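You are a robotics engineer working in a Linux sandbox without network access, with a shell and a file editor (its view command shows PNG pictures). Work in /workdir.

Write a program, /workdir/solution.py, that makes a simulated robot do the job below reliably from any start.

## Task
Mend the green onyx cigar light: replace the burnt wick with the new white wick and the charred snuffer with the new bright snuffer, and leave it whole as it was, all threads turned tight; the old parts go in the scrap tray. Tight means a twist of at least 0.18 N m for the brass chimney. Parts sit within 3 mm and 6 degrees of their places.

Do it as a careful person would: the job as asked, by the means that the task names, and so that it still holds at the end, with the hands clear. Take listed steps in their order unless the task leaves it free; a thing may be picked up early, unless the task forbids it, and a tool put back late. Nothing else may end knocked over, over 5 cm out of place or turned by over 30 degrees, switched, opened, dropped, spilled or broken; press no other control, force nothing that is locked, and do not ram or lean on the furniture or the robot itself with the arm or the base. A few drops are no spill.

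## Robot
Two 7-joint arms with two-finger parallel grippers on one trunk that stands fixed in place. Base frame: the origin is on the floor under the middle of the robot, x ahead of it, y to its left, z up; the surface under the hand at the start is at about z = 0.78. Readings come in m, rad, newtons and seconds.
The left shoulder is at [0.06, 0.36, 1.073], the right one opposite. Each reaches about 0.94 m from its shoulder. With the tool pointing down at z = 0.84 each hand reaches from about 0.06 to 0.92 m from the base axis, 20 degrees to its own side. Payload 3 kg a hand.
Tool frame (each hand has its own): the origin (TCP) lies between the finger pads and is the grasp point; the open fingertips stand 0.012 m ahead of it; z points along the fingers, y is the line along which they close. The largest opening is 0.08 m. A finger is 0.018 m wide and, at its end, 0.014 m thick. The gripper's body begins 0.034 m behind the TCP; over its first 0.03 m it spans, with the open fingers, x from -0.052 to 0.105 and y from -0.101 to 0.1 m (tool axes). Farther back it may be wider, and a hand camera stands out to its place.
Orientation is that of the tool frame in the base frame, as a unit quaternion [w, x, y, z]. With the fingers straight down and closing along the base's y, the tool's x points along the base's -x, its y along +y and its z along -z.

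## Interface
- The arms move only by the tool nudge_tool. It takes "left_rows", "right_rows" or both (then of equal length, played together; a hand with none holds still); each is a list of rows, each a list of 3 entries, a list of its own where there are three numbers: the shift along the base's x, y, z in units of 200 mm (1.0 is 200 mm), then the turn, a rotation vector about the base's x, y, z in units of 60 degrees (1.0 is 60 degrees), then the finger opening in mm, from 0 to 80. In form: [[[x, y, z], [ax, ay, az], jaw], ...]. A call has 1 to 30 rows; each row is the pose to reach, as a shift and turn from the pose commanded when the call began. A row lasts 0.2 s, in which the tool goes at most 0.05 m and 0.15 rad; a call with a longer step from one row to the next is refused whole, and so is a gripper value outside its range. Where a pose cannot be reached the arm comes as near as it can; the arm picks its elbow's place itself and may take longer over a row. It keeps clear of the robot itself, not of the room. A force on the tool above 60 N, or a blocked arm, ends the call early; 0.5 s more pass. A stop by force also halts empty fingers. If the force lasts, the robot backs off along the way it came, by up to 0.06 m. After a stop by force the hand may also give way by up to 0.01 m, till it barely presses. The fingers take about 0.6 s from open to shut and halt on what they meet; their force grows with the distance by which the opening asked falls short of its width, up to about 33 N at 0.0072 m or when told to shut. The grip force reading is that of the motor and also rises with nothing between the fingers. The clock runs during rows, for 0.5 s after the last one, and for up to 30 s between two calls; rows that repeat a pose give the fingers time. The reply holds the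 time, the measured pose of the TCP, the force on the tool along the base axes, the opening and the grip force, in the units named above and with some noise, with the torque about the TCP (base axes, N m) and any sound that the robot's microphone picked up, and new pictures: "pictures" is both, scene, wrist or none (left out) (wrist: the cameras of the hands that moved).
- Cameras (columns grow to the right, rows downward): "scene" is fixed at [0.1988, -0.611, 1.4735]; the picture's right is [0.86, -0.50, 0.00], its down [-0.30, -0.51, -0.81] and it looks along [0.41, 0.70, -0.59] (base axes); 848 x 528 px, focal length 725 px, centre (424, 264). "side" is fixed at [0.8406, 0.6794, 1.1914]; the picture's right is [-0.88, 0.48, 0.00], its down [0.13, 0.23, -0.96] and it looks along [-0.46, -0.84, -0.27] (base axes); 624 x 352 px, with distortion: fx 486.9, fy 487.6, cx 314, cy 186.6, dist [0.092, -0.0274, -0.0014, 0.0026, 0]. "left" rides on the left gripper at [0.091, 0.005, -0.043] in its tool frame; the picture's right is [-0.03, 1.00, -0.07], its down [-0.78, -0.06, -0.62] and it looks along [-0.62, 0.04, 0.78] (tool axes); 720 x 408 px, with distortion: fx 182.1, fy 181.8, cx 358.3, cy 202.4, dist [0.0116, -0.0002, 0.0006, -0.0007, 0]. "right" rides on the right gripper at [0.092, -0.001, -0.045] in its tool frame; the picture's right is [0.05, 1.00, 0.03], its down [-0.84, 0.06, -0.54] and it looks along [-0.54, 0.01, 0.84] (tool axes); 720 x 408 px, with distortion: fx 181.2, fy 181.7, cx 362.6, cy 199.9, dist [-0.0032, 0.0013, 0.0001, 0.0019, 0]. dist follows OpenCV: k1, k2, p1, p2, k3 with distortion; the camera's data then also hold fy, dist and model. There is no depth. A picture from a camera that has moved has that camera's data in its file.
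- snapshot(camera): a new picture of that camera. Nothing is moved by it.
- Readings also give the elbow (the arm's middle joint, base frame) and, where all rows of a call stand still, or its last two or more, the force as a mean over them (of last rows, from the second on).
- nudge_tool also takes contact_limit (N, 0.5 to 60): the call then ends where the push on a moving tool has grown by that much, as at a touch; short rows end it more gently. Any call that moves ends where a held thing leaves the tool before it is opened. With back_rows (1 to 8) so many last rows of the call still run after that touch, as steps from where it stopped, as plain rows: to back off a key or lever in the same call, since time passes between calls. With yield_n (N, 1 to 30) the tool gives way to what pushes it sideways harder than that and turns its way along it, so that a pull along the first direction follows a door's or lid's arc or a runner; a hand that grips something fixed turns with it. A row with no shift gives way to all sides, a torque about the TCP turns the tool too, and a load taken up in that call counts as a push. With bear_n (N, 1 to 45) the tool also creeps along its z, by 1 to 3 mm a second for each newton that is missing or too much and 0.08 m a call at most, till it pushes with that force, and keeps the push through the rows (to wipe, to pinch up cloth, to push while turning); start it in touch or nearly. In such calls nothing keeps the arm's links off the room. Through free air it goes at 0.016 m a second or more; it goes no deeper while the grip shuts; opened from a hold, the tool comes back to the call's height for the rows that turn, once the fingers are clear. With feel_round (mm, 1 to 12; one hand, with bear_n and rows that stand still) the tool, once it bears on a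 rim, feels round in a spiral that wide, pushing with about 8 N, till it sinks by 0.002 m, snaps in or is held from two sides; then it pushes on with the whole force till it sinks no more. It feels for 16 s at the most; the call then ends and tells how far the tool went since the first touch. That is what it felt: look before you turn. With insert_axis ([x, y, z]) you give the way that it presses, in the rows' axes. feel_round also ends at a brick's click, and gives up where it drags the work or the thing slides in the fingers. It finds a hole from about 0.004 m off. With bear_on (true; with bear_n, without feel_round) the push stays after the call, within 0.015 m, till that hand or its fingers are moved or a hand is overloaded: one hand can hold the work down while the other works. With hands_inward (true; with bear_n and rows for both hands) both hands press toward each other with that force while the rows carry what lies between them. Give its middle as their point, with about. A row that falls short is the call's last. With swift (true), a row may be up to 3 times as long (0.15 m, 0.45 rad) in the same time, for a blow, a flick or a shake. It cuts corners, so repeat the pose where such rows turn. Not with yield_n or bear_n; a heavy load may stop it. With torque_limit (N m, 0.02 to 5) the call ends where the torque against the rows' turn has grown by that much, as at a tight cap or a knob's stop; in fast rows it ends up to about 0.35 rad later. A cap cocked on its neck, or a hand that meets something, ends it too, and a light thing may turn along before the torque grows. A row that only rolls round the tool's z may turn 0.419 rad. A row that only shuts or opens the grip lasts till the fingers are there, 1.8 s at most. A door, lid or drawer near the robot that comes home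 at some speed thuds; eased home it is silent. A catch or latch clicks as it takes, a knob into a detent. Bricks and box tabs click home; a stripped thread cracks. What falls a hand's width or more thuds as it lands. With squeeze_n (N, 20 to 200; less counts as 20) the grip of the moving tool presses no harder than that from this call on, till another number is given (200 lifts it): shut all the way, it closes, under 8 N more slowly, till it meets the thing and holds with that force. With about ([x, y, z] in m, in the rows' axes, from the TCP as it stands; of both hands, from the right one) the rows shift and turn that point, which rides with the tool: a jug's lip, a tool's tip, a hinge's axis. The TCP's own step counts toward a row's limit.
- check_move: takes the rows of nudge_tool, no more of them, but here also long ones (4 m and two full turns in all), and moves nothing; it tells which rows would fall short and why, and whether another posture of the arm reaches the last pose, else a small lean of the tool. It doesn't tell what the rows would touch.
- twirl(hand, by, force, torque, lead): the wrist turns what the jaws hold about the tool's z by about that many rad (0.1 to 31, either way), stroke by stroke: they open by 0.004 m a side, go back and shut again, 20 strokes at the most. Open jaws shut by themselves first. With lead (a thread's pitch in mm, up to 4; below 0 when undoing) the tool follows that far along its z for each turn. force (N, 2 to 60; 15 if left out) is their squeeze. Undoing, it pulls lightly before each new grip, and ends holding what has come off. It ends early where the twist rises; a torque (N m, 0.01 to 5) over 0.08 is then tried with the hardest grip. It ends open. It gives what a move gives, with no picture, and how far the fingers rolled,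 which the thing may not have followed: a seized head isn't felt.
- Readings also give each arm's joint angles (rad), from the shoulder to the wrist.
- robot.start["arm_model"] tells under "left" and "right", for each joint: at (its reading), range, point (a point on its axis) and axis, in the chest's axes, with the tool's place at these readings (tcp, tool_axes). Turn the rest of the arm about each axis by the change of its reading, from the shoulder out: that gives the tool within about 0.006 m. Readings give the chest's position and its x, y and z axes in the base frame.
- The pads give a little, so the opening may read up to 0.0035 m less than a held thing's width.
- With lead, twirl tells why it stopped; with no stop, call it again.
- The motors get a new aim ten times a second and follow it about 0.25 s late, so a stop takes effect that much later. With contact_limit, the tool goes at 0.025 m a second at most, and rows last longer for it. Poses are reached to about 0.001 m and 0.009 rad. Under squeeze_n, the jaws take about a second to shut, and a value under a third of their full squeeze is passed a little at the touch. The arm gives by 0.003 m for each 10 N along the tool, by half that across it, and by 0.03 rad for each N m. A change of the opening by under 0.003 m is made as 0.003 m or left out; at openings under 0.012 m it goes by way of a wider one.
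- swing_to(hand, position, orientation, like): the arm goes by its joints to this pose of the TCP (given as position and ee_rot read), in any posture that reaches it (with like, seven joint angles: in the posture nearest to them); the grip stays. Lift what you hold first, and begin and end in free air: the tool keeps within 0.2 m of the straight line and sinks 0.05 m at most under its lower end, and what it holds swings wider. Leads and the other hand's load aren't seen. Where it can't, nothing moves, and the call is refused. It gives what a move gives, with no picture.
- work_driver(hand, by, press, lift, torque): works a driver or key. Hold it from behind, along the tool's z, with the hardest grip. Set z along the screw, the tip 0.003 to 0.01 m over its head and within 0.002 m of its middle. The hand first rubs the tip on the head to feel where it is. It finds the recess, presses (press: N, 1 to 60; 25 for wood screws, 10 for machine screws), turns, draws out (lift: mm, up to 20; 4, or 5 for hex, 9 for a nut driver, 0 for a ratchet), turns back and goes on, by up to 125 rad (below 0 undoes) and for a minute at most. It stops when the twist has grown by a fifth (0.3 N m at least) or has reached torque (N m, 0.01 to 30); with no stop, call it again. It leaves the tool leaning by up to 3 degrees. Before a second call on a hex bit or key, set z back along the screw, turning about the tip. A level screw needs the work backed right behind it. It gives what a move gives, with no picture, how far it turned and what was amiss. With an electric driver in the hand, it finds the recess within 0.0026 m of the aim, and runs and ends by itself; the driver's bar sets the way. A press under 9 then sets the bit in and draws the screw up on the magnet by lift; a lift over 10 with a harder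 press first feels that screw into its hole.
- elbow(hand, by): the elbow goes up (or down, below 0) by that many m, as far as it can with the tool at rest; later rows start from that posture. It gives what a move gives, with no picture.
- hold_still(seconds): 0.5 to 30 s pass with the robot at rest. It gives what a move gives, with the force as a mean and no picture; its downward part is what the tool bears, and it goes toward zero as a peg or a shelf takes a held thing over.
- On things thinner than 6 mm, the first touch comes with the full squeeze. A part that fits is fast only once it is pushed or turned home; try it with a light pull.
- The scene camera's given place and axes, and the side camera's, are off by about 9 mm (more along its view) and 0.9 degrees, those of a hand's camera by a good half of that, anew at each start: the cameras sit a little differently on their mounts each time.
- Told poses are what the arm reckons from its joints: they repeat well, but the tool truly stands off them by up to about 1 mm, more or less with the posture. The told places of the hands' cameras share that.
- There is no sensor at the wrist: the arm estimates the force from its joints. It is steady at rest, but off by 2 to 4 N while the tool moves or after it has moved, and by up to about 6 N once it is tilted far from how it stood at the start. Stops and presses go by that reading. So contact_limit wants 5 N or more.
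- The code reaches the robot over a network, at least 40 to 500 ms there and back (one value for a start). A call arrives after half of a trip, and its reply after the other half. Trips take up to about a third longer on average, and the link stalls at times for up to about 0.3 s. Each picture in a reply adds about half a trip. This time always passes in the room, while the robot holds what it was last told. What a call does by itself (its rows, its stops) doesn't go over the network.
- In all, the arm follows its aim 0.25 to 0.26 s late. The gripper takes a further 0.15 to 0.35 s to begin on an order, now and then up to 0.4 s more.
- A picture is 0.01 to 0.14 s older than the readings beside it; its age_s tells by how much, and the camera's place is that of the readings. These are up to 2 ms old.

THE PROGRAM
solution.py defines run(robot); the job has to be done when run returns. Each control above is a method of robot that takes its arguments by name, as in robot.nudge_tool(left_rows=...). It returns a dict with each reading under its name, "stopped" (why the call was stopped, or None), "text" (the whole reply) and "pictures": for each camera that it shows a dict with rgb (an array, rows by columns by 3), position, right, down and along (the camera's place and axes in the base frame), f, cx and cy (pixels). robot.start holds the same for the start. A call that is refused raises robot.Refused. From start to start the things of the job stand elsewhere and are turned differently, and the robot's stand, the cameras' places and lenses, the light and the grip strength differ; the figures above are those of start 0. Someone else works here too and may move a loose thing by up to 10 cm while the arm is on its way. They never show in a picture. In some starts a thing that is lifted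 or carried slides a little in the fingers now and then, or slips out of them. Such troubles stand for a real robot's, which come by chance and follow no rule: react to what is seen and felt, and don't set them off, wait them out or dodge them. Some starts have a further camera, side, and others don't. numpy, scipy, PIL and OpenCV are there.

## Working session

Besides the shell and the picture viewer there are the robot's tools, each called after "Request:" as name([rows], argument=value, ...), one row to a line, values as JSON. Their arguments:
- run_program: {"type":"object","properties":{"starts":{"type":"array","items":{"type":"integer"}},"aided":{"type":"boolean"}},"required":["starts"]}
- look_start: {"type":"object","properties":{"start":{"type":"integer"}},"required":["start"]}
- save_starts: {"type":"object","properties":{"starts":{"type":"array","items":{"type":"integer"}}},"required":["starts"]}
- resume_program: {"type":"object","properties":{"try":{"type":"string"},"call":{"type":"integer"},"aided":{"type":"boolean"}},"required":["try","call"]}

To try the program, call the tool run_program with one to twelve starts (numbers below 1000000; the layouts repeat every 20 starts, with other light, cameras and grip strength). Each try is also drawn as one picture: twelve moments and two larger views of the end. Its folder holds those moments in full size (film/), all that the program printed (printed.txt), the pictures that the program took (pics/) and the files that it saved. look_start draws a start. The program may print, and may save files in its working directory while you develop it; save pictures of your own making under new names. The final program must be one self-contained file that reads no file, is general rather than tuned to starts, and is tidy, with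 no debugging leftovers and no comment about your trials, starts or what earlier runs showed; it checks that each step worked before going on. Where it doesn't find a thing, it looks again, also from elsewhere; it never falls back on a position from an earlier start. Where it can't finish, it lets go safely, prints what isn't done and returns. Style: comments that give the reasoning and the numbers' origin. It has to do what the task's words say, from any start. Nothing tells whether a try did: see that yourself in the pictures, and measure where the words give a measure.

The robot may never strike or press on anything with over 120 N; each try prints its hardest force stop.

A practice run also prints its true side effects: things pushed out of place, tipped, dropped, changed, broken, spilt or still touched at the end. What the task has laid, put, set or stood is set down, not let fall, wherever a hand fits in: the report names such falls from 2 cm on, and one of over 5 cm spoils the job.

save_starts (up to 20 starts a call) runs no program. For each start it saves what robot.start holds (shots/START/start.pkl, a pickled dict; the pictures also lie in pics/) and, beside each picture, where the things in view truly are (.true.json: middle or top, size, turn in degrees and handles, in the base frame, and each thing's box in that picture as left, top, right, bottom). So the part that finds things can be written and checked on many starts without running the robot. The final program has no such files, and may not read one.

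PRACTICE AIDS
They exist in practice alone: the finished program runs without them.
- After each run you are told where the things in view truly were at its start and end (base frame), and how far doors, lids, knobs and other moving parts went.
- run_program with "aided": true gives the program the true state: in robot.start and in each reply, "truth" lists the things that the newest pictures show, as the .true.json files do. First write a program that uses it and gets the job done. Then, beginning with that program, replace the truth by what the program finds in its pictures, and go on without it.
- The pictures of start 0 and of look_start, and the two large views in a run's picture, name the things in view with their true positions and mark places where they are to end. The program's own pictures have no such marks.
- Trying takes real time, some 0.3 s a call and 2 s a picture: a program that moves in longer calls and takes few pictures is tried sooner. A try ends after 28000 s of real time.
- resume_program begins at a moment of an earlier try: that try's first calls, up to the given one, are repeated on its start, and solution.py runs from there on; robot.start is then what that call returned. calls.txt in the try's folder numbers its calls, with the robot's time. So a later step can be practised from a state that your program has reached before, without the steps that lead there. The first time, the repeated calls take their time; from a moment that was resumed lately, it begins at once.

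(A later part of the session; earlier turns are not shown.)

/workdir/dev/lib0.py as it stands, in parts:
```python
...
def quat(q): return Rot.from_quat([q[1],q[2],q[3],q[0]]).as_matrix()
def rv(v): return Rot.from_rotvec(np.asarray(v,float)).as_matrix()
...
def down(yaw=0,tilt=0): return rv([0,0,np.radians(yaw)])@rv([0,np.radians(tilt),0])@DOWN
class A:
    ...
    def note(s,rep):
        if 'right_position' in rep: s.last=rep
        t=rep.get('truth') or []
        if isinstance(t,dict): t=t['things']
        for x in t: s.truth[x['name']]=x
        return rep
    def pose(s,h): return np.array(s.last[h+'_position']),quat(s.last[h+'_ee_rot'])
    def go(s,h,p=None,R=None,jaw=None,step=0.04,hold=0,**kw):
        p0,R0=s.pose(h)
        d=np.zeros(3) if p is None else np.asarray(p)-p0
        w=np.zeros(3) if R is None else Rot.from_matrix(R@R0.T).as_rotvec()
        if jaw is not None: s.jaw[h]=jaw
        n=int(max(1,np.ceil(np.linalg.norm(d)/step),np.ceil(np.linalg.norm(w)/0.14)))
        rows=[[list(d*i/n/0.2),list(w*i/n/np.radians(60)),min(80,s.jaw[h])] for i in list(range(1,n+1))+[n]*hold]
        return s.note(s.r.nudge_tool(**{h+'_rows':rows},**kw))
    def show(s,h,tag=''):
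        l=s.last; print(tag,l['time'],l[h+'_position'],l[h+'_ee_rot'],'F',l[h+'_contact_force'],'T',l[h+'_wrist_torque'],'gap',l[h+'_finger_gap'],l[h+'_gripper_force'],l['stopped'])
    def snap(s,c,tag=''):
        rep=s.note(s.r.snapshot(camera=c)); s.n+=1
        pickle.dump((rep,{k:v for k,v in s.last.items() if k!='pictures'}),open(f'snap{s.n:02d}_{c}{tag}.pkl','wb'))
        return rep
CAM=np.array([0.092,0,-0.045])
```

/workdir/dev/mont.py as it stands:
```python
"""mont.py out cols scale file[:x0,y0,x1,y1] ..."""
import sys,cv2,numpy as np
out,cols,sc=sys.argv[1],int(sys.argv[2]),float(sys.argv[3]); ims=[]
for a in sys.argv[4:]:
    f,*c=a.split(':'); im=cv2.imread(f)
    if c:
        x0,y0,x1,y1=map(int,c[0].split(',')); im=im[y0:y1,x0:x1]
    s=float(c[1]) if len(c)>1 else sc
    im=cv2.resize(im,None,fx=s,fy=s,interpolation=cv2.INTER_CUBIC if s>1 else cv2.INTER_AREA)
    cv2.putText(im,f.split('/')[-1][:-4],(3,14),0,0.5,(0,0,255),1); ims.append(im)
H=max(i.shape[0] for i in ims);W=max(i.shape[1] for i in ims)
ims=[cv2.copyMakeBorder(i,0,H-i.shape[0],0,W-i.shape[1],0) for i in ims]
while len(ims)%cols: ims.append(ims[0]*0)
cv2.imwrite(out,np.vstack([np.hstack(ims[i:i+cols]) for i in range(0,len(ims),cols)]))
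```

View /workdir/v/a.jpg

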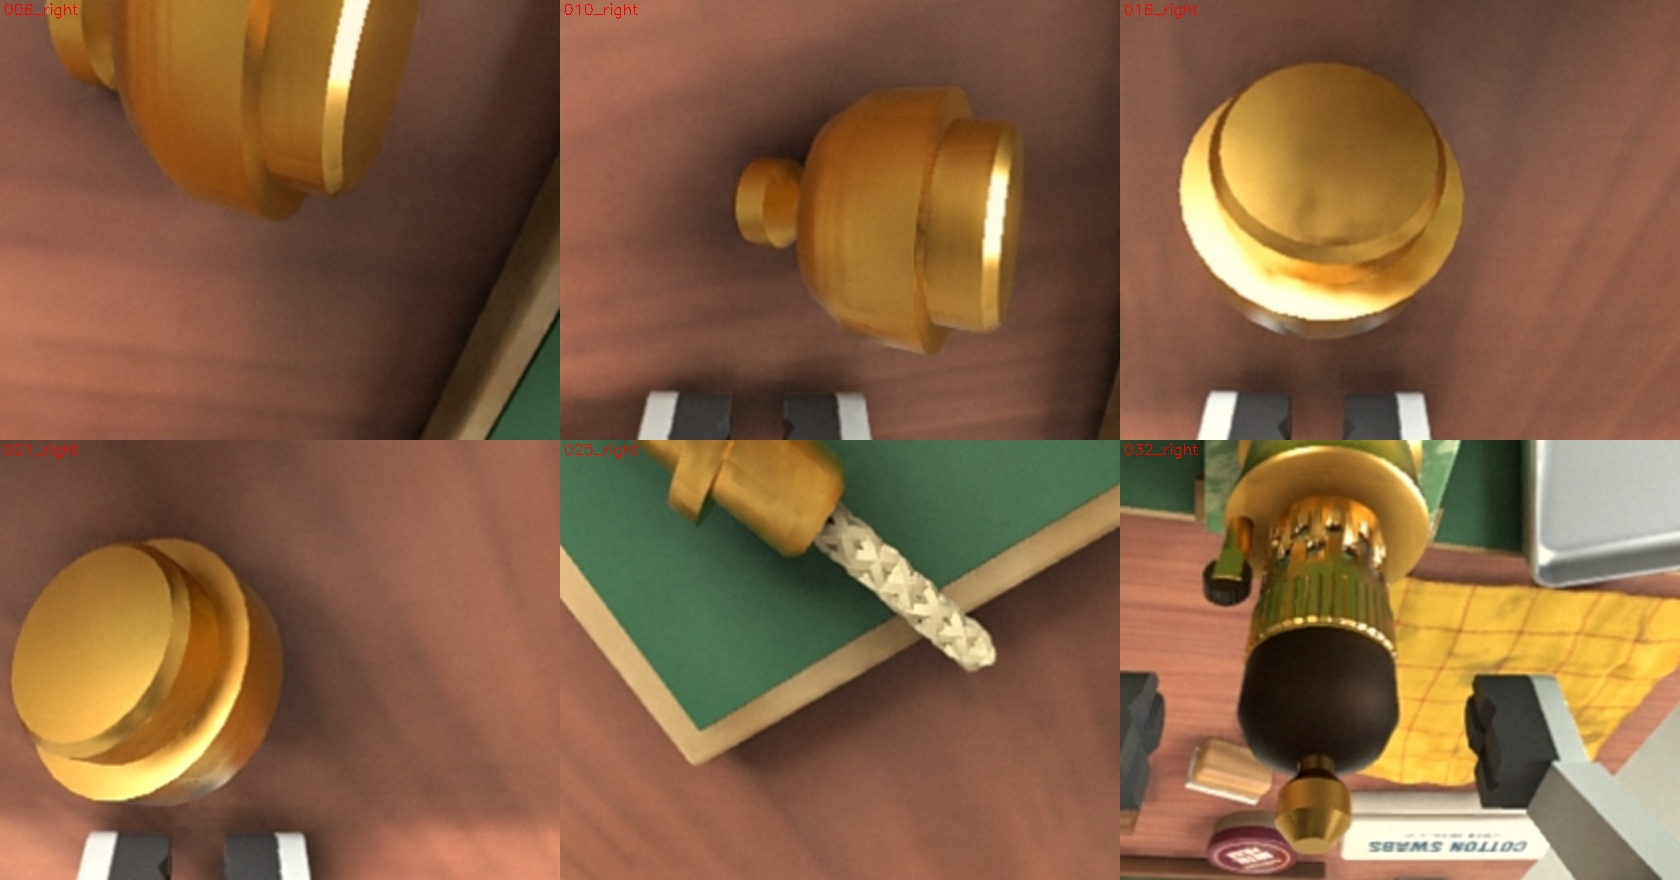

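```bash
cd /workdir
python3 - <<'E'
import re
s=open('dev/lib0.py').read()
s=s.replace("        return s.note(s.r.nudge_tool(**{h+'_rows':rows},**kw))","""        if len(rows)>30:
            r=s.note(s.r.nudge_tool(**{h+'_rows':rows[:30]},**kw))
            if r['stopped']: return r
            return s.go(h,p,R,jaw,step,hold,**kw)
        r=s.note(s.r.nudge_tool(**{h+'_rows':rows},**kw))
        if r['stopped']: print('STOP',r['stopped'])
        return r""")
open('dev/lib0.py','w').write(s)
E
cat dev/lib0.py > solution.py; cat >> solution.py <<'E'
def run(robot):
    a=A(robot); h='right'
    T=a.truth
    L=np.array(T['onyx cigar light body']['centre']); L[2]=T['onyx cigar light body']['foot_top_z'][0]
    def cam_at(h,c,R):
        a.go(h,np.asarray(c)-R@CAM,R,hold=1); a.snap(h); a.show(h)
    # survey
    for c,yaw,t in [((-.12,-.12,.28),0,10),((-.05,-.26,.26),60,10),((.06,-.2,.26),120,15),((-.16,-.02,.25),-45,-10),((-.03,-.1,.3),0,30),((-.2,-.2,.22),30,-20)]:
        cam_at(h,L+c,down(yaw,t))
    # side views of the lighter, camera low, hand turned so that the lighter is beside it
    a.go(h,L+[0,0,.2],down(0,0))
    a.go(h,L+[0,0,.17],down(0,-45)); a.snap(h)
    a.go(h,L+[-.0,0,.13],down(0,-55)); a.snap(h)
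    a.go(h,L+[-.04,0,.13],down(0,-55)); a.snap(h)
    a.go(h,L+[-.05,0,.095],down(0,-55)); a.snap(h)
    a.go(h,L+[-.05,0,.2],down(0,-45))
    a.go(h,L+[0,0,.3],down(0,0),jaw=30)
    P=L+[0,0,.3]
    cam_at('left',P+[0,.3,.05],down(-90,-55))
    a.go(h,P,down(90,0)); a.snap('left');a.show(h)
    a.go(h,P,down(0,0)); 
    cam_at('left',P+[0,.23,-.02],down(-90,-55))
E
```

```text
(no output)
```

Request:
run_program(starts=[11], aided=true)

```text
start 11: the program ran to its end; ended at 46 s after 30 calls; force stops 1, the hardest at 70 N; side effects: none; picture: runs/004_start11/film.png
truly, at the start (base frame, m): white wick middle [0.624, -0.22, 0.831], turned 123.0 degrees; brass chimney middle [0.531, -0.028, 0.899], turned -86.0 degrees; bright snuffer middle [0.586, -0.168, 0.83], turned -20.0 degrees; charred snuffer middle [0.531, -0.028, 0.932], turned -86.0 degrees; scrap top [0.482, 0.095, 0.816], turned 105.0 degrees; cotton swab middle [0.639, -0.379, 0.88], turned 102.0 degrees; cotton swab middle [0.611, -0.401, 0.88], turned 102.0 degrees; cotton swab middle [0.673, -0.388, 0.88], turned 102.0 degrees; scrap tray middle [0.482, 0.095, 0.822], turned 105.0 degrees; small screwdriver middle [0.703, -0.373, 0.865], turned -58.0 degrees; onyx cigar light body middle [0.531, -0.028, 0.857], turned -86.0 degrees; wooden tool block middle [0.656, -0.383, 0.82], turned -78.0 degrees; toothbrush middle [0.725, -0.257, 0.809], turned 10.0 degrees; green job board middle [0.479, -0.032, 0.825], turned -86.0 degrees; yellow polishing cloth middle [0.718, 0.087, 0.801], its own corners [[0.609, 0.182, 0.801], [0.622, -0.015, 0.801], [0.82, -0.004, 0.801], [0.808, 0.193, 0.801]], 100% lying open; felt polishing block middle [0.824, -0.102, 0.813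], turned -101.0 degrees
truly, at the end (base frame, m): white wick middle [0.624, -0.22, 0.831], turned 123.0 degrees; brass chimney middle [0.531, -0.028, 0.899], turned -86.0 degrees; bright snuffer middle [0.586, -0.168, 0.83], turned -20.0 degrees; charred snuffer middle [0.531, -0.028, 0.932], turned -86.0 degrees; scrap top [0.482, 0.095, 0.816], turned 105.0 degrees; onyx cigar light body middle [0.531, -0.028, 0.857], turned -86.0 degrees; green job board middle [0.479, -0.032, 0.825], turned -86.0 degrees; scrap tray middle [0.482, 0.095, 0.822], turned 105.0 degrees; yellow polishing cloth middle [0.718, 0.087, 0.801], its own corners [[0.609, 0.182, 0.801], [0.622, -0.015, 0.801], [0.82, -0.004, 0.801], [0.808, 0.193, 0.801]], 100% lying open; toothbrush middle [0.725, -0.257, 0.809], turned 10.0 degrees; felt polishing block middle [0.824, -0.102, 0.813], turned -101.0 degrees; cotton swab middle [0.639, -0.379, 0.88], turned 102.0 degrees; cotton swab middle [0.611, -0.401, 0.88], turned 102.0 degrees; cotton swab middle [0.673, -0.388, 0.88], turned 102.0 degrees
 1.7 [0.4937, -0.1483, 1.0318] [-0.088, -0.001, 0.996, 0.0] F [-1.0, -0.2, -0.3] T [0.13, -0.02, -0.07] gap 0.0799 0.0 None
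 4.7 [0.5226, -0.2155, 1.0117] [-0.075, -0.499, 0.863, -0.041] F [-0.6, 1.4, -0.1] T [-0.12, 0.03, 0.04] gap 0.0799 0.0 None
 7.5 [0.5518, -0.1619, 1.0042] [0.063, 0.859, -0.495, 0.114] F [-1.9, 0.1, 0.8] T [-0.03, -0.13, 0.03] gap 0.0799 0.1 None
 13.1 [0.4415, -0.1175, 1.0341] [0.08, 0.383, 0.92, -0.032] F [-0.1, -1.2, -0.3] T [0.25, 0.01, -0.02] gap 0.0799 0.0 None
 16.0 [0.5575, -0.1281, 1.0267] [-0.259, 0.0, 0.966, 0.0] F [-2.2, 1.2, 0.2] T [-0.06, -0.07, 0.11] gap 0.0799 0.0 None
 19.1 [0.4193, -0.1771, 1.0212] [0.167, -0.254, 0.952, 0.043] F [-0.3, 0.3, -0.3] T [0.06, -0.01, 0.03] gap 0.0799 0.1 None
STOP stopped in row 3 (left hand): the force on the tool passed its limit at 70 N (the readings are from after the stop) (hand on the other arm); the commanded pose is now the measured one
 35.4 [0.5217, 0.166, 1.1303] [0.006, -0.031, 0.997, -0.075] F [0.6, -0.2, 1.4] T [0.24, 0.21, -0.04] gap 0.0799 0.1 stopped in row 3 (left hand): the force on the tool passed its limit at 70 N (the readings are from after the stop) (hand on the other arm); the commanded pose is now the measured one
 38.5 [0.5302, -0.0286, 1.1118] [-0.017, -0.691, 0.722, -0.007] F [-1.8, 0.8, -1.0] T [-0.12, 0.03, 0.03] gap 0.0301 0.0 None
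 45.3 [0.5305, 0.1108, 1.1422] [0.331, 0.629, 0.626, -0.321] F [1.9, 2.4, 2.3] T [0.42, 0.05, -0.13] gap 0.0799 0.2 None
```

```bash
cd /workdir; P=runs/004_start11/pics; F=($P/*right.png); G=($P/*left.png); python3 dev/mont.py v/a.jpg 2 1 ${F[1]} ${F[3]} ${F[8]} ${F[10]} ${G[2]} ${G[3]}
```

```text
(no output)
```

View /workdir/v/a.jpg

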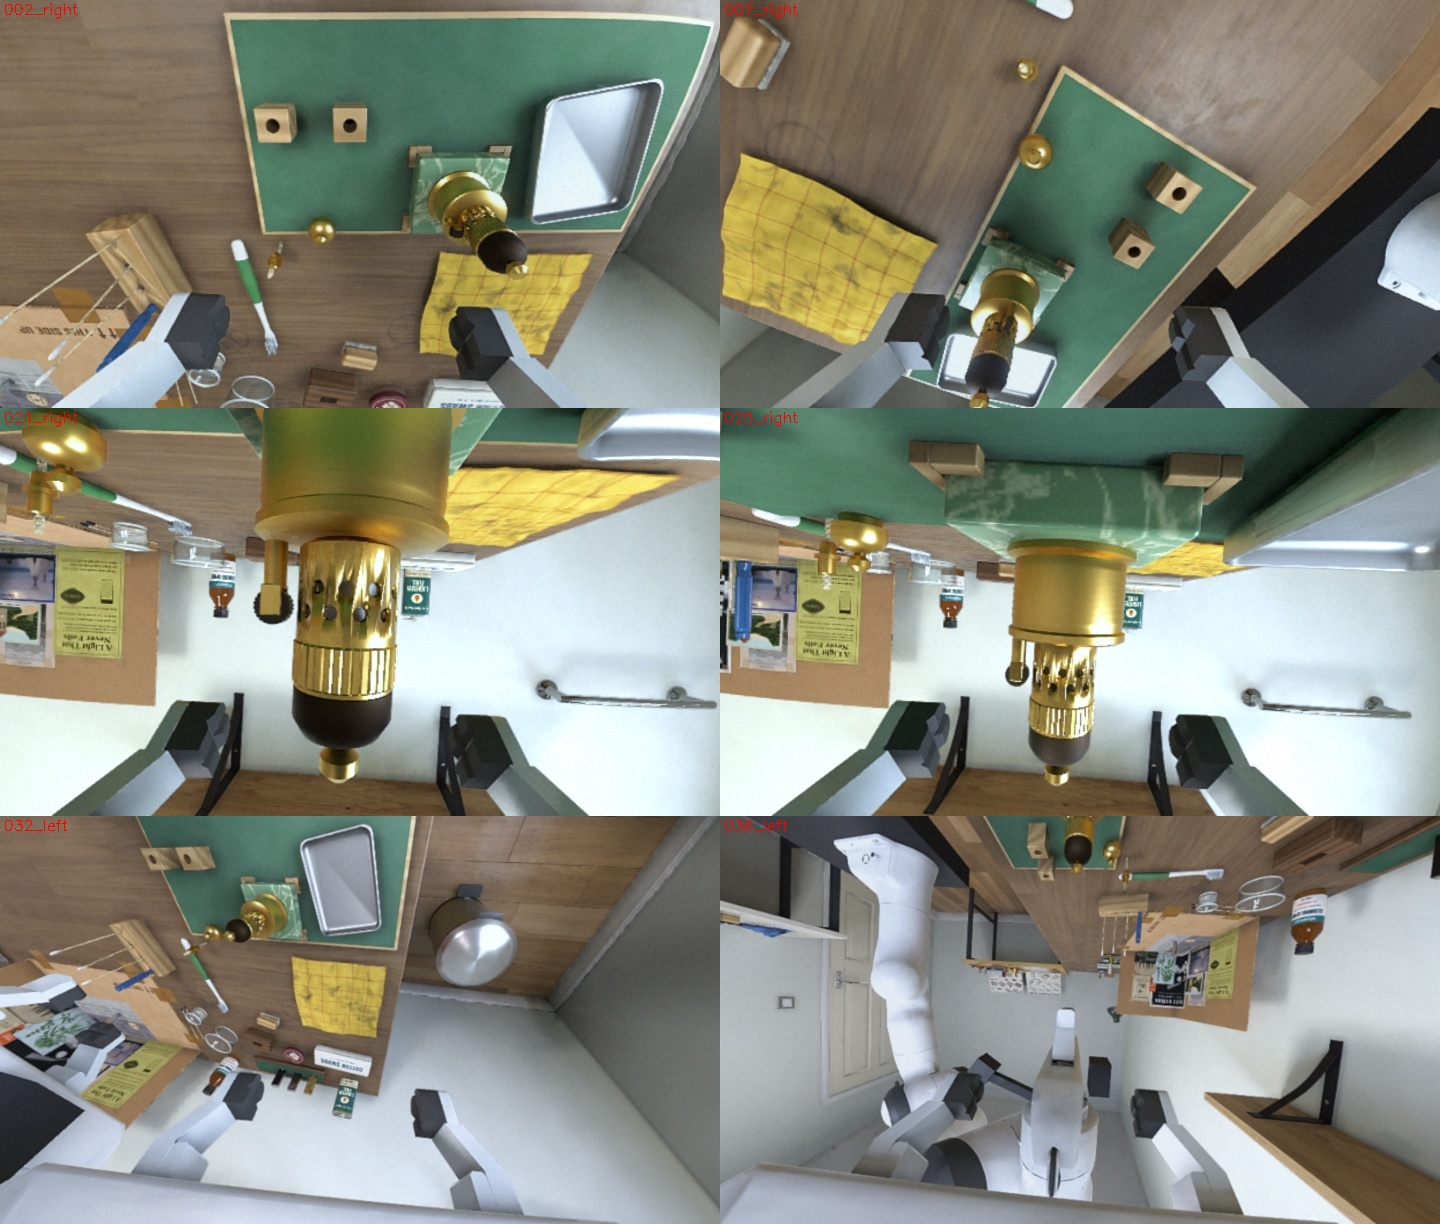

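```bash
cd /workdir; cat > /tmp/a.py <<'E'
import pickle,numpy as np
for s in range(20):
    d=pickle.load(open(f'shots/{s}/start.pkl','rb'))['pictures']
    print(s,[(c[0:2],p['rgb'].shape[:2],p['f'],p.get('model'),None if 'dist' not in p else list(map(float,p['dist'][:2]))) for c,p in d.items() if c!='side'])
E
python3 /tmp/a.py; python3 -c "import torch" ; python3 -c "import matplotlib; print('mpl')"; python3 -c "import cv2; cv2.SIFT_create(); print('sift')"
```

```text
0 [('sc', (528, 848), 725.3, None, None), ('ri', (408, 720), 181.2, 'radial', [-0.0032, 0.0013]), ('le', (408, 720), 182.1, 'radial', [0.0116, -0.0002])]
1 [('sc', (528, 848), 725.3, None, None), ('ri', (408, 720), 242.7, 'radial', [-0.0128, -0.0043]), ('le', (408, 720), 175.9, 'radial', [0.0347, -0.0044])]
2 [('sc', (528, 848), 678.0, None, None), ('ri', (408, 720), 225.2, 'radial', [0.0277, -0.0076]), ('le', (408, 720), 191.2, 'radial', [-0.0002, 0.0017])]
3 [('sc', (528, 848), 642.0, None, None), ('ri', (408, 720), 238.2, 'radial', [0.0235, -0.0113]), ('le', (408, 720), 219.6, 'radial', [0.045, -0.0067])]
4 [('sc', (528, 848), 725.3, None, None), ('ri', (408, 720), 227.8, 'radial', [0.0439, -0.0135]), ('le', (408, 720), 225.3, 'radial', [-0.0034, -0.0052])]
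5 [('sc', (528, 848), 725.3, None, None), ('ri', (408, 720), 209.8, 'radial', [0.0168, -0.0053]), ('le', (408, 720), 217.1, 'radial', [-0.0097, 0.0012])]
6 [('sc', (528, 848), 725.3, None, None), ('ri', (408, 720), 180.7, 'radial', [0.0031, 0.0082]), ('le', (408, 720), 192.0, 'radial', [0.0322, 0.0016])]
7 [('sc', (528, 848), 683.7, None, None), ('ri', (408, 720), 228.2, 'radial', [0.0292, -0.0124]), ('le', (408, 720), 239.7, 'radial', [-0.0096, -0.0058])]
8 [('sc', (528, 848), 724.5, None, None), ('ri', (408, 720), 216.8, 'radial', [0.0174, -0.0023]), ('le', (408, 720), 216.8, 'radial', [-0.015, -0.002])]
9 [('sc', (528, 848), 725.3, None, None), ('ri', (408, 720), 247.7, 'radial', [-0.0147, -0.0018]), ('le', (408, 720), 212.6, 'radial', [0.0302, 0.0119])]
10 [('sc', (528, 848), 725.3, None, None), ('ri', (408, 720), 216.1, 'radial', [-0.0196, -0.0013]), ('le', (408, 720), 213.8, 'radial', [-0.0112, 0.0042])]
11 [('sc', (528, 848), 725.3, None, None), ('ri', (408, 720), 271.9, 'radial', [0.0332, -0.0213]), ('le', (408, 720), 207.3, 'radial', [-0.0143, 0.0006])]
12 [('sc', (528, 848), 725.3, None, None), ('ri', (408, 720), 249.4, 'radial', [0.0013, -0.0084]), ('le', (408, 720), 239.8, 'radial', [-0.0055, -0.0049])]
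13 [('sc', (528, 848), 725.3, None, None), ('ri', (408, 720), 215.8, 'radial', [-0.0203, -0.0013]), ('le', (408, 720), 273.9, 'radial', [0.038, -0.025])]
14 [('sc', (528, 848), 696.6, None, None), ('ri', (408, 720), 203.1, 'radial', [-0.002, 0.0025]), ('le', (408, 720), 195.4, 'radial', [-0.0072, 0.0068])]
15 [('sc', (528, 848), 725.3, None, None), ('ri', (408, 720), 216.8, 'radial', [-0.0224, 0.0028]), ('le', (408, 720), 245.6, 'radial', [-0.0295, 0.0347])]
16 [('sc', (528, 848), 715.5, None, None), ('ri', (408, 720), 223.2, 'radial', [0.026, -0.0094]), ('le', (408, 720), 181.2, 'radial', [-0.0152, 0.0069])]
17 [('sc', (528, 848), 693.7, None, None), ('ri', (408, 720), 272.4, 'radial', [0.0011, -0.0147]), ('le', (408, 720), 202.4, 'radial', [0.0054, -0.0032])]
18 [('sc', (528, 848), 725.3, None, None), ('ri', (408, 720), 242.3, 'radial', [0.023, -0.0125]), ('le', (408, 720), 242.5, 'radial', [0.0148, -0.0092])]
19 [('sc', (528, 848), 725.3, None, None), ('ri', (408, 720), 221.8, 'radial', [0.0046, 0.0181]), ('le', (408, 720), 182.9, 'radial', [0.0243, 0.0044])]
siftTraceback (most recent call last):
  File "<string>", line 1, in <module>
    import torch
ModuleNotFoundError: No module named 'torch'
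Traceback (most recent call last):
  File "<string>", line 1, in <module>
    import matplotlib; print('mpl')
    ^^^^^^^^^^^^^^^^^
ModuleNotFoundError: No module named 'matplotlib'
```

```bash
cd /workdir; cat > dev/vis0.py <<'E'
import numpy as np, cv2, pickle, glob, itertools
from scipy.spatial.transform import Rotation as Rot
from scipy.optimize import least_squares
from lib0 import quat, rv
class View:
    def __init__(s,pic,tool=None):
        s.rgb=pic['rgb']; s.p0=np.array(pic['position'],float)
        u,_,vt=np.linalg.svd(np.array([pic['right'],pic['down'],pic['along']],float).T); s.R0=u@vt
        s.p,s.R=s.p0,s.R0
        s.K=np.array([[pic['f'],0,pic['cx']],[0,pic.get('fy',pic['f']),pic['cy']],[0,0,1.]]); s.d=np.array(pic.get('dist',np.zeros(5)),float); s.tool=tool
    def fix(s,x): s.p=s.p0+s.R0@x[:3]; s.R=s.R0@rv(x[3:6])
    def proj(s,P):
        q=(np.asarray(P)-s.p)@s.R; z=np.maximum(q[...,2],1e-4); x=q[...,0]/z;y=q[...,1]/z; r2=x*x+y*y
        k1,k2,p1,p2,k3=s.d; g=1+r2*(k1+r2*(k2+r2*k3))
        uv=np.stack([(x*g+2*p1*x*y+p2*(r2+2*x*x))*s.K[0,0]+s.K[0,2],(y*g+p1*(r2+2*y*y)+2*p2*x*y)*s.K[1,1]+s.K[1,2]],-1)
        uv[r2>2.6]=-1000
        return uv
    def local(s,uv):
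        n=cv2.undistortPointsIter(np.asarray(uv,float).reshape(-1,1,2),s.K,s.d,None,None,(3,30,1e-4)).reshape(-1,2)
        d=np.c_[n,np.ones(len(n))]; return d/np.linalg.norm(d,axis=1)[:,None]
    def plane(s,o,ex,ey,nx,ny):
        P=np.asarray(o)+np.arange(nx)[None,:,None]*np.asarray(ex)+np.arange(ny)[:,None,None]*np.asarray(ey)
        uv=s.proj(P).astype(np.float32)
        ok=(uv[...,0]>2)&(uv[...,1]>2)&(uv[...,0]<s.rgb.shape[1]-3)&(uv[...,1]<s.rgb.shape[0]-3)
        return cv2.remap(s.rgb,uv,None,cv2.INTER_CUBIC),ok
def load(d,cam):
    V=[]
    for f in sorted(glob.glob(f'{d}/snap*_{cam}*.pkl')):
        rep,l=pickle.load(open(f,'rb'))
        v=View(rep['pictures'][cam],(np.array(l[cam+'_position']),quat(l[cam+'_ee_rot'])) if cam in('left','right') else None); v.l=l; v.truth={t['name']:t for t in rep.get('truth',[])}; v.f=f; V.append(v)
    return V
def calib(V,c,mode='both'):
    sift=cv2.SIFT_create(contrastThreshold=0.012,enable_precise_upscale=True); M=[]
    for m in ('ortho','raw'):
        if mode not in(m,'both'): continue
        F=[]
        for v in V:
            if m=='ortho':
                o=np.array(c)+[-.25,-.35,0]; im,ok=v.plane(o,[.001,0,0],[0,.001,0],600,650)
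                k,d=sift.detectAndCompute(cv2.cvtColor(im,cv2.COLOR_RGB2GRAY),cv2.erode(ok.astype(np.uint8),np.ones((15,15))))
                P=o+np.c_[np.array([x.pt for x in k])*.001,np.zeros(len(k))]; r=(P-v.p)@v.R; r/=np.linalg.norm(r,axis=1)[:,None]
            else:
                k,d=sift.detectAndCompute(cv2.cvtColor(v.rgb,cv2.COLOR_RGB2GRAY),None); r=v.local([x.pt for x in k])
            F.append((r,d))
        for i,j in itertools.combinations(range(len(V)),2):
            for a,b in cv2.BFMatcher().knnMatch(F[i][1],F[j][1],k=2):
                ra,rb=F[i][0][a.queryIdx],F[j][0][a.trainIdx]
                if a.distance<.75*b.distance and min(ra[2],rb[2])>.55: M.append((i,j,*ra,*rb))
    M=np.array(M); I=M[:,0].astype(int);J=M[:,1].astype(int)
    R0=np.array([v.R0 for v in V]);P0=np.array([v.p0 for v in V])
    def res(x):
        R=R0@rv(x[3:]); P=P0+R0@x[:3]
        a=np.einsum('nij,nj->ni',R[I],M[:,2:5]);b=np.einsum('nij,nj->ni',R[J],M[:,5:8]);t=P[J]-P[I]
        return (np.cross(a,b)*t).sum(1)/np.sqrt((np.cross(a,t)**2).sum(1)+(np.cross(b,t)**2).sum(1))
    x=np.zeros(6)
    for g,sc in((.08,.01),(.02,.003),(.008,.002)):
        k=abs(res(x))<g; x=least_squares(lambda x:res(x)[k],x,loss='cauchy',f_scale=sc).x
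    print(mode,len(M),k.sum(),np.round(x[:3]*1000,2),np.round(np.degrees(x[3:]),2),'med',np.median(abs(res(x)[k])).round(5))
    return x
E
cat > /tmp/a.py <<'E'
import sys; sys.path.insert(0,'dev')
from vis0 import *
V=load('runs/004_start11','right'); c=np.array([.531,-.028,.812])
for m in('ortho','raw','both'): x=calib(V[:6],c,m)
calib(V[:3],c);calib(V[3:6],c); x=calib(V,c,'raw')
for v in V: v.fix(x)
out=[]
for v in V[7:10]:
    d=c-v.p; d[2]=0; d/=np.linalg.norm(d); e=np.array([d[1],-d[0],0])
    im,_=v.plane(c-e*.04+[0,0,.155],e*.000167,[0,0,-.000167],480,960)
    for z in range(0,160,10):
        y=int((155-z)*6); cv2.line(im,(0,y),(40,y),(255,0,0),1); cv2.line(im,(230,y),(250,y),(255,0,0),1); cv2.putText(im,str(z),(0,y-2),0,.4,(255,0,0))
    for r in range(-40,40,10): cv2.line(im,(240+r*6,0),(240+r*6,960),(255,0,255),1)
    out.append(im); print(v.p-c)
cv2.imwrite('v/a.jpg',np.hstack(out)[...,::-1])
E
python3 /tmp/a.py
```

```text
ortho 1672 1062 [1.7  0.2  1.65] [-0.06  0.1   0.47] med 0.00061
raw 1144 419 [1.57 0.05 2.84] [-0.02  0.11  0.48] med 0.00106
both 2816 1483 [1.68 0.16 1.91] [-0.05  0.1   0.47] med 0.00069
both 703 426 [ 1.72 -6.02 19.72] [-0.05  0.03  0.5 ] med 0.0006
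both 396 168 [ 1.71  0.91 -1.85] [-0.04  0.04  0.46] med 0.00084
raw 3844 1740 [1.63 0.32 1.73] [-0.02  0.11  0.4 ] med 0.00062
[-0.0860276  -0.00259591  0.08265415]
[-0.12562762 -0.0045946   0.08144535]
[-0.13542701 -0.00469538  0.04674657]
```

View /workdir/v/a.jpg

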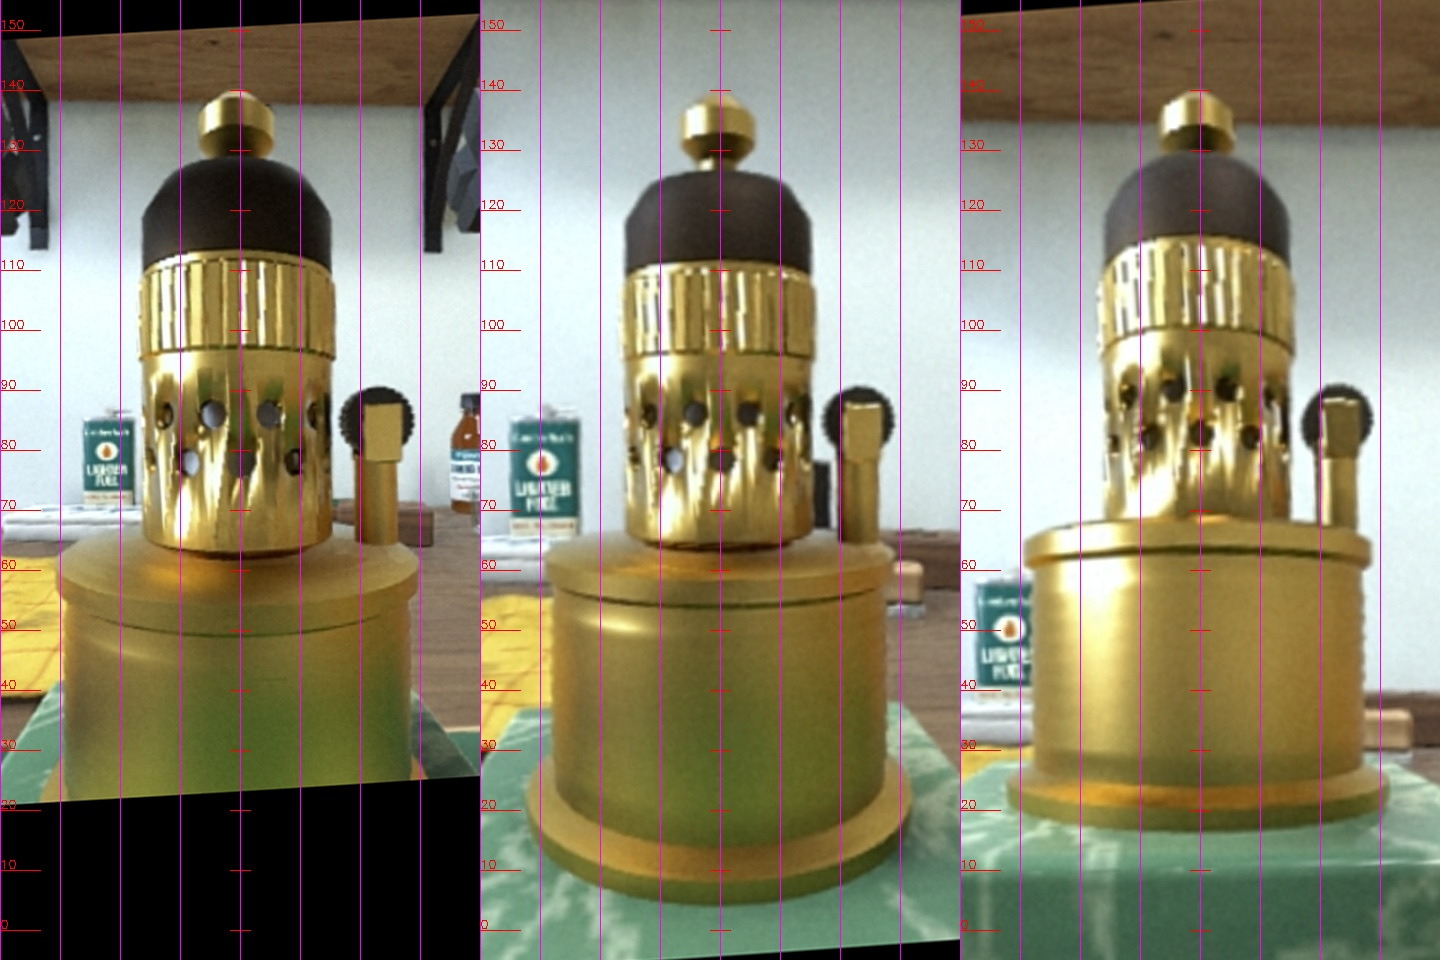

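```bash
cd /workdir; cat > /tmp/a.py <<'E'
import sys; sys.path.insert(0,'dev')
from vis0 import *
V=load('runs/004_start11','left'); v=V[-1]
p=np.array(v.l['right_position']);R=quat(v.l['right_ee_rot'])
def grid(v,p,R,ax):
    im,_=v.plane(p-R[:,ax]*.13-R[:,2]*.26,R[:,ax]*.0005,R[:,2]*.0005,520,580)
    for z in range(-260,30,20):
        y=(z+260)*2; cv2.line(im,(0,y),(520,y),(255,0,255),1); cv2.putText(im,str(z),(0,y-2),0,.4,(255,0,0))
    for r in range(-120,130,20): cv2.line(im,(260+r*2,0),(260+r*2,960),(255,0,255),1); cv2.putText(im,str(r),(260+r*2,570),0,.4,(255,0,0))
    return im
out=[grid(v,p,R,0)]
for s,c,h,ax in((13,'side','left',0),(3,'scene','right',1)):
    d=pickle.load(open(f'shots/{s}/start.pkl','rb')); v=View(d['pictures'][c]); p=np.array(d[h+'_position']); out.append(grid(v,p,quat(d[h+'_ee_rot']),ax)); print(v.p-p)
for s in range(20):
    d=pickle.load(open(f'shots/{s}/start.pkl','rb')); v=View(d['pictures']['side']); print(s,[((v.p-d[h+'_position']).round(2).tolist(),v.proj([d[h+'_position']]).round().tolist()) for h in('left','right')])
cv2.imwrite('v/a.jpg',np.hstack(out)[...,::-1])
E
python3 /tmp/a.py
```

```text
[0.0911 0.5072 0.0215]
[ 0.4444 -0.2199  0.2772]
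0 [([0.19, 0.42, 0.11], [[280.0, 164.0]]), ([0.22, 0.95, 0.06], [[171.0, 83.0]])]
1 [([0.4, 0.29, 0.14], [[443.0, 98.0]]), ([0.29, 0.76, 0.13], [[176.0, 39.0]])]
2 [([-0.25, 0.44, 0.09], [[164.0, 96.0]]), ([-0.06, 0.96, 0.12], [[384.0, 72.0]])]
3 [([0.55, 0.25, 0.05], [[461.0, 102.0]]), ([0.58, 0.75, -0.02], [[221.0, 52.0]])]
4 [([0.37, -0.85, 0.21], [[445.0, 55.0]]), ([0.31, -0.33, 0.13], [[274.0, 79.0]])]
5 [([0.21, -0.91, 0.03], [[373.0, 55.0]]), ([0.23, -0.4, 0.03], [[224.0, 73.0]])]
6 [([-0.35, -0.89, 0.23], [[421.0, 74.0]]), ([-0.19, -0.44, 0.19], [[432.0, 149.0]])]
7 [([-0.39, 0.4, 0.12], [[183.0, 102.0]]), ([-0.36, 0.92, 0.17], [[373.0, 76.0]])]
8 [([0.58, -0.68, 0.02], [[419.0, 90.0]]), ([0.46, -0.19, 0.01], [[204.0, 91.0]])]
9 [([-0.51, -0.77, 0.15], [[264.0, 91.0]]), ([-0.4, -0.29, 0.09], [[434.0, 102.0]])]
10 [([0.43, -0.82, 0.06], [[409.0, 95.0]]), ([0.57, -0.39, -0.0], [[196.0, 61.0]])]
11 [([-0.22, -0.89, 0.12], [[297.0, 82.0]]), ([-0.26, -0.5, 0.13], [[407.0, 128.0]])]
12 [([-0.41, 0.38, 0.09], [[115.0, 74.0]]), ([-0.39, 0.98, 0.17], [[346.0, 67.0]])]
13 [([0.09, 0.51, 0.02], [[289.0, 94.0]]), ([0.16, 0.87, -0.03], [[289.0, 59.0]])]
14 [([-0.08, 0.46, 0.02], [[305.0, 62.0]]), ([-0.16, 0.97, 0.09], [[307.0, 89.0]])]
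15 [([-0.47, -0.87, 0.07], [[236.0, 115.0]]), ([-0.55, -0.36, 0.05], [[482.0, 117.0]])]
16 [([-0.42, 0.45, 0.06], [[175.0, 103.0]]), ([-0.3, 0.97, 0.03], [[386.0, 74.0]])]
17 [([0.16, 0.4, 0.13], [[238.0, 148.0]]), ([0.3, 0.82, 0.14], [[217.0, 81.0]])]
18 [([-0.36, 0.52, 0.14], [[135.0, 97.0]]), ([-0.27, 1.01, 0.12], [[294.0, 39.0]])]
19 [([-0.21, -0.93, 0.11], [[317.0, 57.0]]), ([-0.33, -0.49, 0.17], [[494.0, 146.0]])]
```

View /workdir/v/a.jpg

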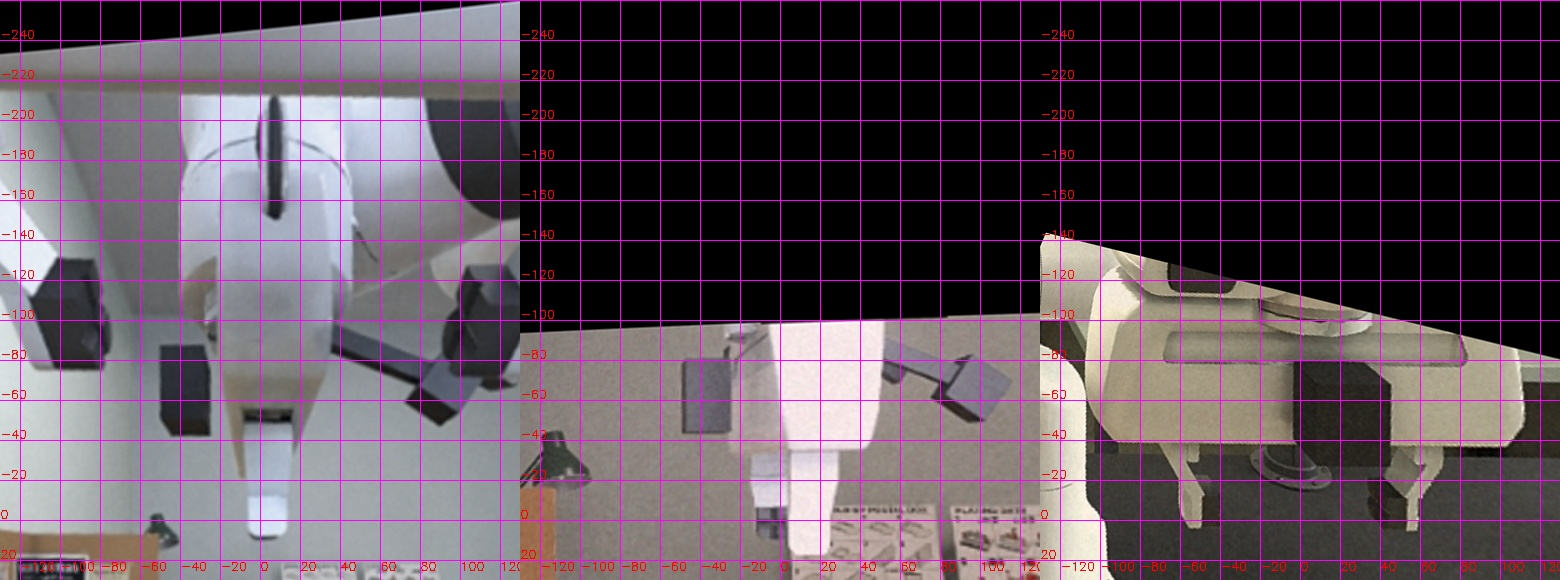

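```bash
cd /workdir
cat >> dev/lib0.py <<'E'
def lean(az,t,camdown=True):
    """hand leans back toward azimuth az by t"""
    return down(az-180,-t) if camdown else down(az,t)
def boxes(g):
    g=g/2
    B=[(-15,15,-101,101,-60,-34),(-21,21,-102,102,-100,-50),(-52,-20,-16,16,-82,-44),(72,110,-16,16,-82,-44),(20,80,-6,6,-100,-66),(-44,44,-44,44,-260,-100),(-30,30,-88,88,-155,-105)]
    for s in(1,-1):
        for b in((9,g,g+14,-10,12),(10,g,g+20,-22,-10),(10.5,g,g+26,-34,-22)): B.append((-b[0],b[0],*sorted((s*b[1],s*b[2])),b[3],b[4]))
    return np.array(B,float).reshape(-1,3,2)/1000
def cloud(p,R,g):
    P=np.vstack([np.stack(np.meshgrid(*[np.linspace(a,b,int((b-a)/.006)+2) for a,b in B]),-1).reshape(-1,3) for B in boxes(g)]); return P@R.T+p
def clear(p,R,g,P):
    B=boxes(g); q=((P-p)@R)[:,None]; d=np.maximum(B[:,:,0]-q,q-B[:,:,1])
    return (np.linalg.norm(np.maximum(d,0),axis=2)+np.minimum(d.max(2),0)).min(0).round(4)*1000
E
cat > /tmp/a.py <<'E'
import sys; sys.path.insert(0,'dev')
from lib0 import *
a=np.linspace(0,6.28,40); z=np.arange(24,127); r=np.interp(z,[24,26,53,54,57,60,108,117,127],[28.5,25,25,26,26,14.6,14.6,6,5])
L=np.stack([r[:,None]*np.cos(a),r[:,None]*np.sin(a),z[:,None]+0*a],-1).reshape(-1,3)/1000
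for t,tm,g in((20,20,30),(25,10,40),(25,0,50),(25,20,30),(30,0,60),(30,10,40)):
    R=lean(90,t); p=np.array([-(41+g/2),27,36.5])/1000
    print(t,tm,g,clear(p,R,g,L)); print('   ',clear(p,R,g,cloud([0,0,.113],lean(-90,tm),40)))
E
python3 /tmp/a.py
```

```text
20 20 30 [10.   9.8 25.4 90.8 68.2 26.6 35.4  4.8  5.   4.8 44.2 48.3 49.4]
    [ 21.9  15.9  -0.  109.1  59.5  -4.   10.   55.7  45.9  36.5  66.9  59.
  52. ]
25 10 40 [13.2 14.5 30.4 93.8 72.4 34.9 43.2  5.2  5.8  6.1 54.1 58.1 59.5]
    [ 27.5  21.5   5.5 115.1  67.2   1.    9.4  54.7  45.1  37.4  72.1  65.2
  60.1]
25 0 50 [13.2 14.5 35.4 95.7 75.1 37.3 43.2  5.2  5.8  6.1 63.9 67.8 69. ]
    [ 28.6  21.1   6.1 112.4  68.2   6.   -1.7  53.5  44.3  37.1  78.2  72.2
  68. ]
25 20 30 [13.2 14.5 25.4 92.  69.8 33.1 43.2  5.2  5.8  6.1 44.2 48.6 50.1]
    [ 27.   21.    4.8 114.1  64.8   7.1  21.1  55.8  46.5  38.3  66.9  59.4
  53.2]
30 0 60 [16.4 19.2 40.5 96.9 79.6 46.4 51.1  5.3  6.5  7.7 73.7 77.8 79.2]
    [ 32.8  24.4  14.6 121.7  77.   11.    8.6  53.5  45.3  39.5  85.8  80.9
  77.8]
30 10 40 [16.4 19.2 30.6 92.8 73.9 42.  51.1  5.3  6.5  7.7 54.1 58.4 60.2]
    [ 32.   26.    9.8 119.5  72.2   6.2  20.1  54.7  46.   39.6  72.1  65.8
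  61.5]
```

```bash
cd /workdir; cat dev/lib0.py > solution.py; cat >> solution.py <<'E'
def run(robot):
    a=A(robot); h='right'; o='left'
    T=a.truth; b=T['onyx cigar light body']
    L=np.array(b['centre']); L[2]=b['foot_top_z'][0]; s=(T['charred snuffer']['foot_top_z'][1]-L[2])/.127; yaw=b['yaw']+90
    Z=np.array([0,0,1.]); Y=rv([0,0,np.radians(yaw)])
    def tr(tag):
        a.snap(h); print(tag,[(n,T[n]['centre'],T[n]['yaw'],T[n]['tilt']) for n in T if any(k in n for k in('burnt','chim','charred','onyx'))])
    def hold():
        R=lean(90+yaw,28); p=L+Y@np.array([-(38*s+25),25*s,22*s+15])/1000
        a.go(o,p+[0,.18,.2],R,jaw=50); a.go(o,p+[0,.02,.04],R); a.go(o,p+.005*Z,R); a.go(o,p-.01*Z,R,contact_limit=6); a.show(o,'touch')
        a.go(o,None,None,hold=5,bear_n=25,bear_on=True); a.show(o,'bear')
    def unhold():
        p,R=a.pose(o); a.go(o,p+[0,.02,.04]); a.go(o,p+[0,.3,.25])
    def pull(R,n):
        for i in range(n):
            r=a.note(robot.nudge_tool(right_rows=[[[0,0,.005],[0,0,0],0]]*3)); print(i,r['right_position'][2],r['right_mean force'],r['left_contact_force'],r.get('sound'),r['stopped'])
    def put(z):
        t=np.array(T['scrap']['top']); p,R=a.pose(h)
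        a.go(h,L+.16*Z); a.go(h,[t[0],t[1],L[2]+.16]); a.go(h,t+z*Z); a.go(h,t+.01*Z,step=.004,contact_limit=5); a.show(h,'put'); a.go(h,jaw=45); a.go(h,[t[0],t[1],L[2]+.16])
    R=lean(-90+yaw,20)
    a.go(o,[.5,L[1]+.4,1.1])
    a.go(h,L+.2*Z,R,jaw=45); hold()
    a.go(h,L+(.102*s+.013)*Z,R,hold=1); a.go(h,L+(.102*s+.013)*Z,R); a.go(h,jaw=0); a.show(h,'grip'); tr('grip'); a.snap('scene')
    pull(R,16); tr('pulled'); unhold(); put(.04)
    R=down(90+yaw)
    a.go(h,L+.16*Z,R); tr('above'); a.go(h,L+.16*Z+[0,.07,0],R); tr('above')
    a.go(h,L+.16*Z,R); a.go(h,L+(.087*s+.012)*Z,R,hold=1); a.go(h,L+(.087*s+.012)*Z,R)
    r=a.note(robot.twirl(hand=h,by=-15,force=30,lead=-2)); print(r['text']); tr('twirl')
E
```

```text
(no output)
```

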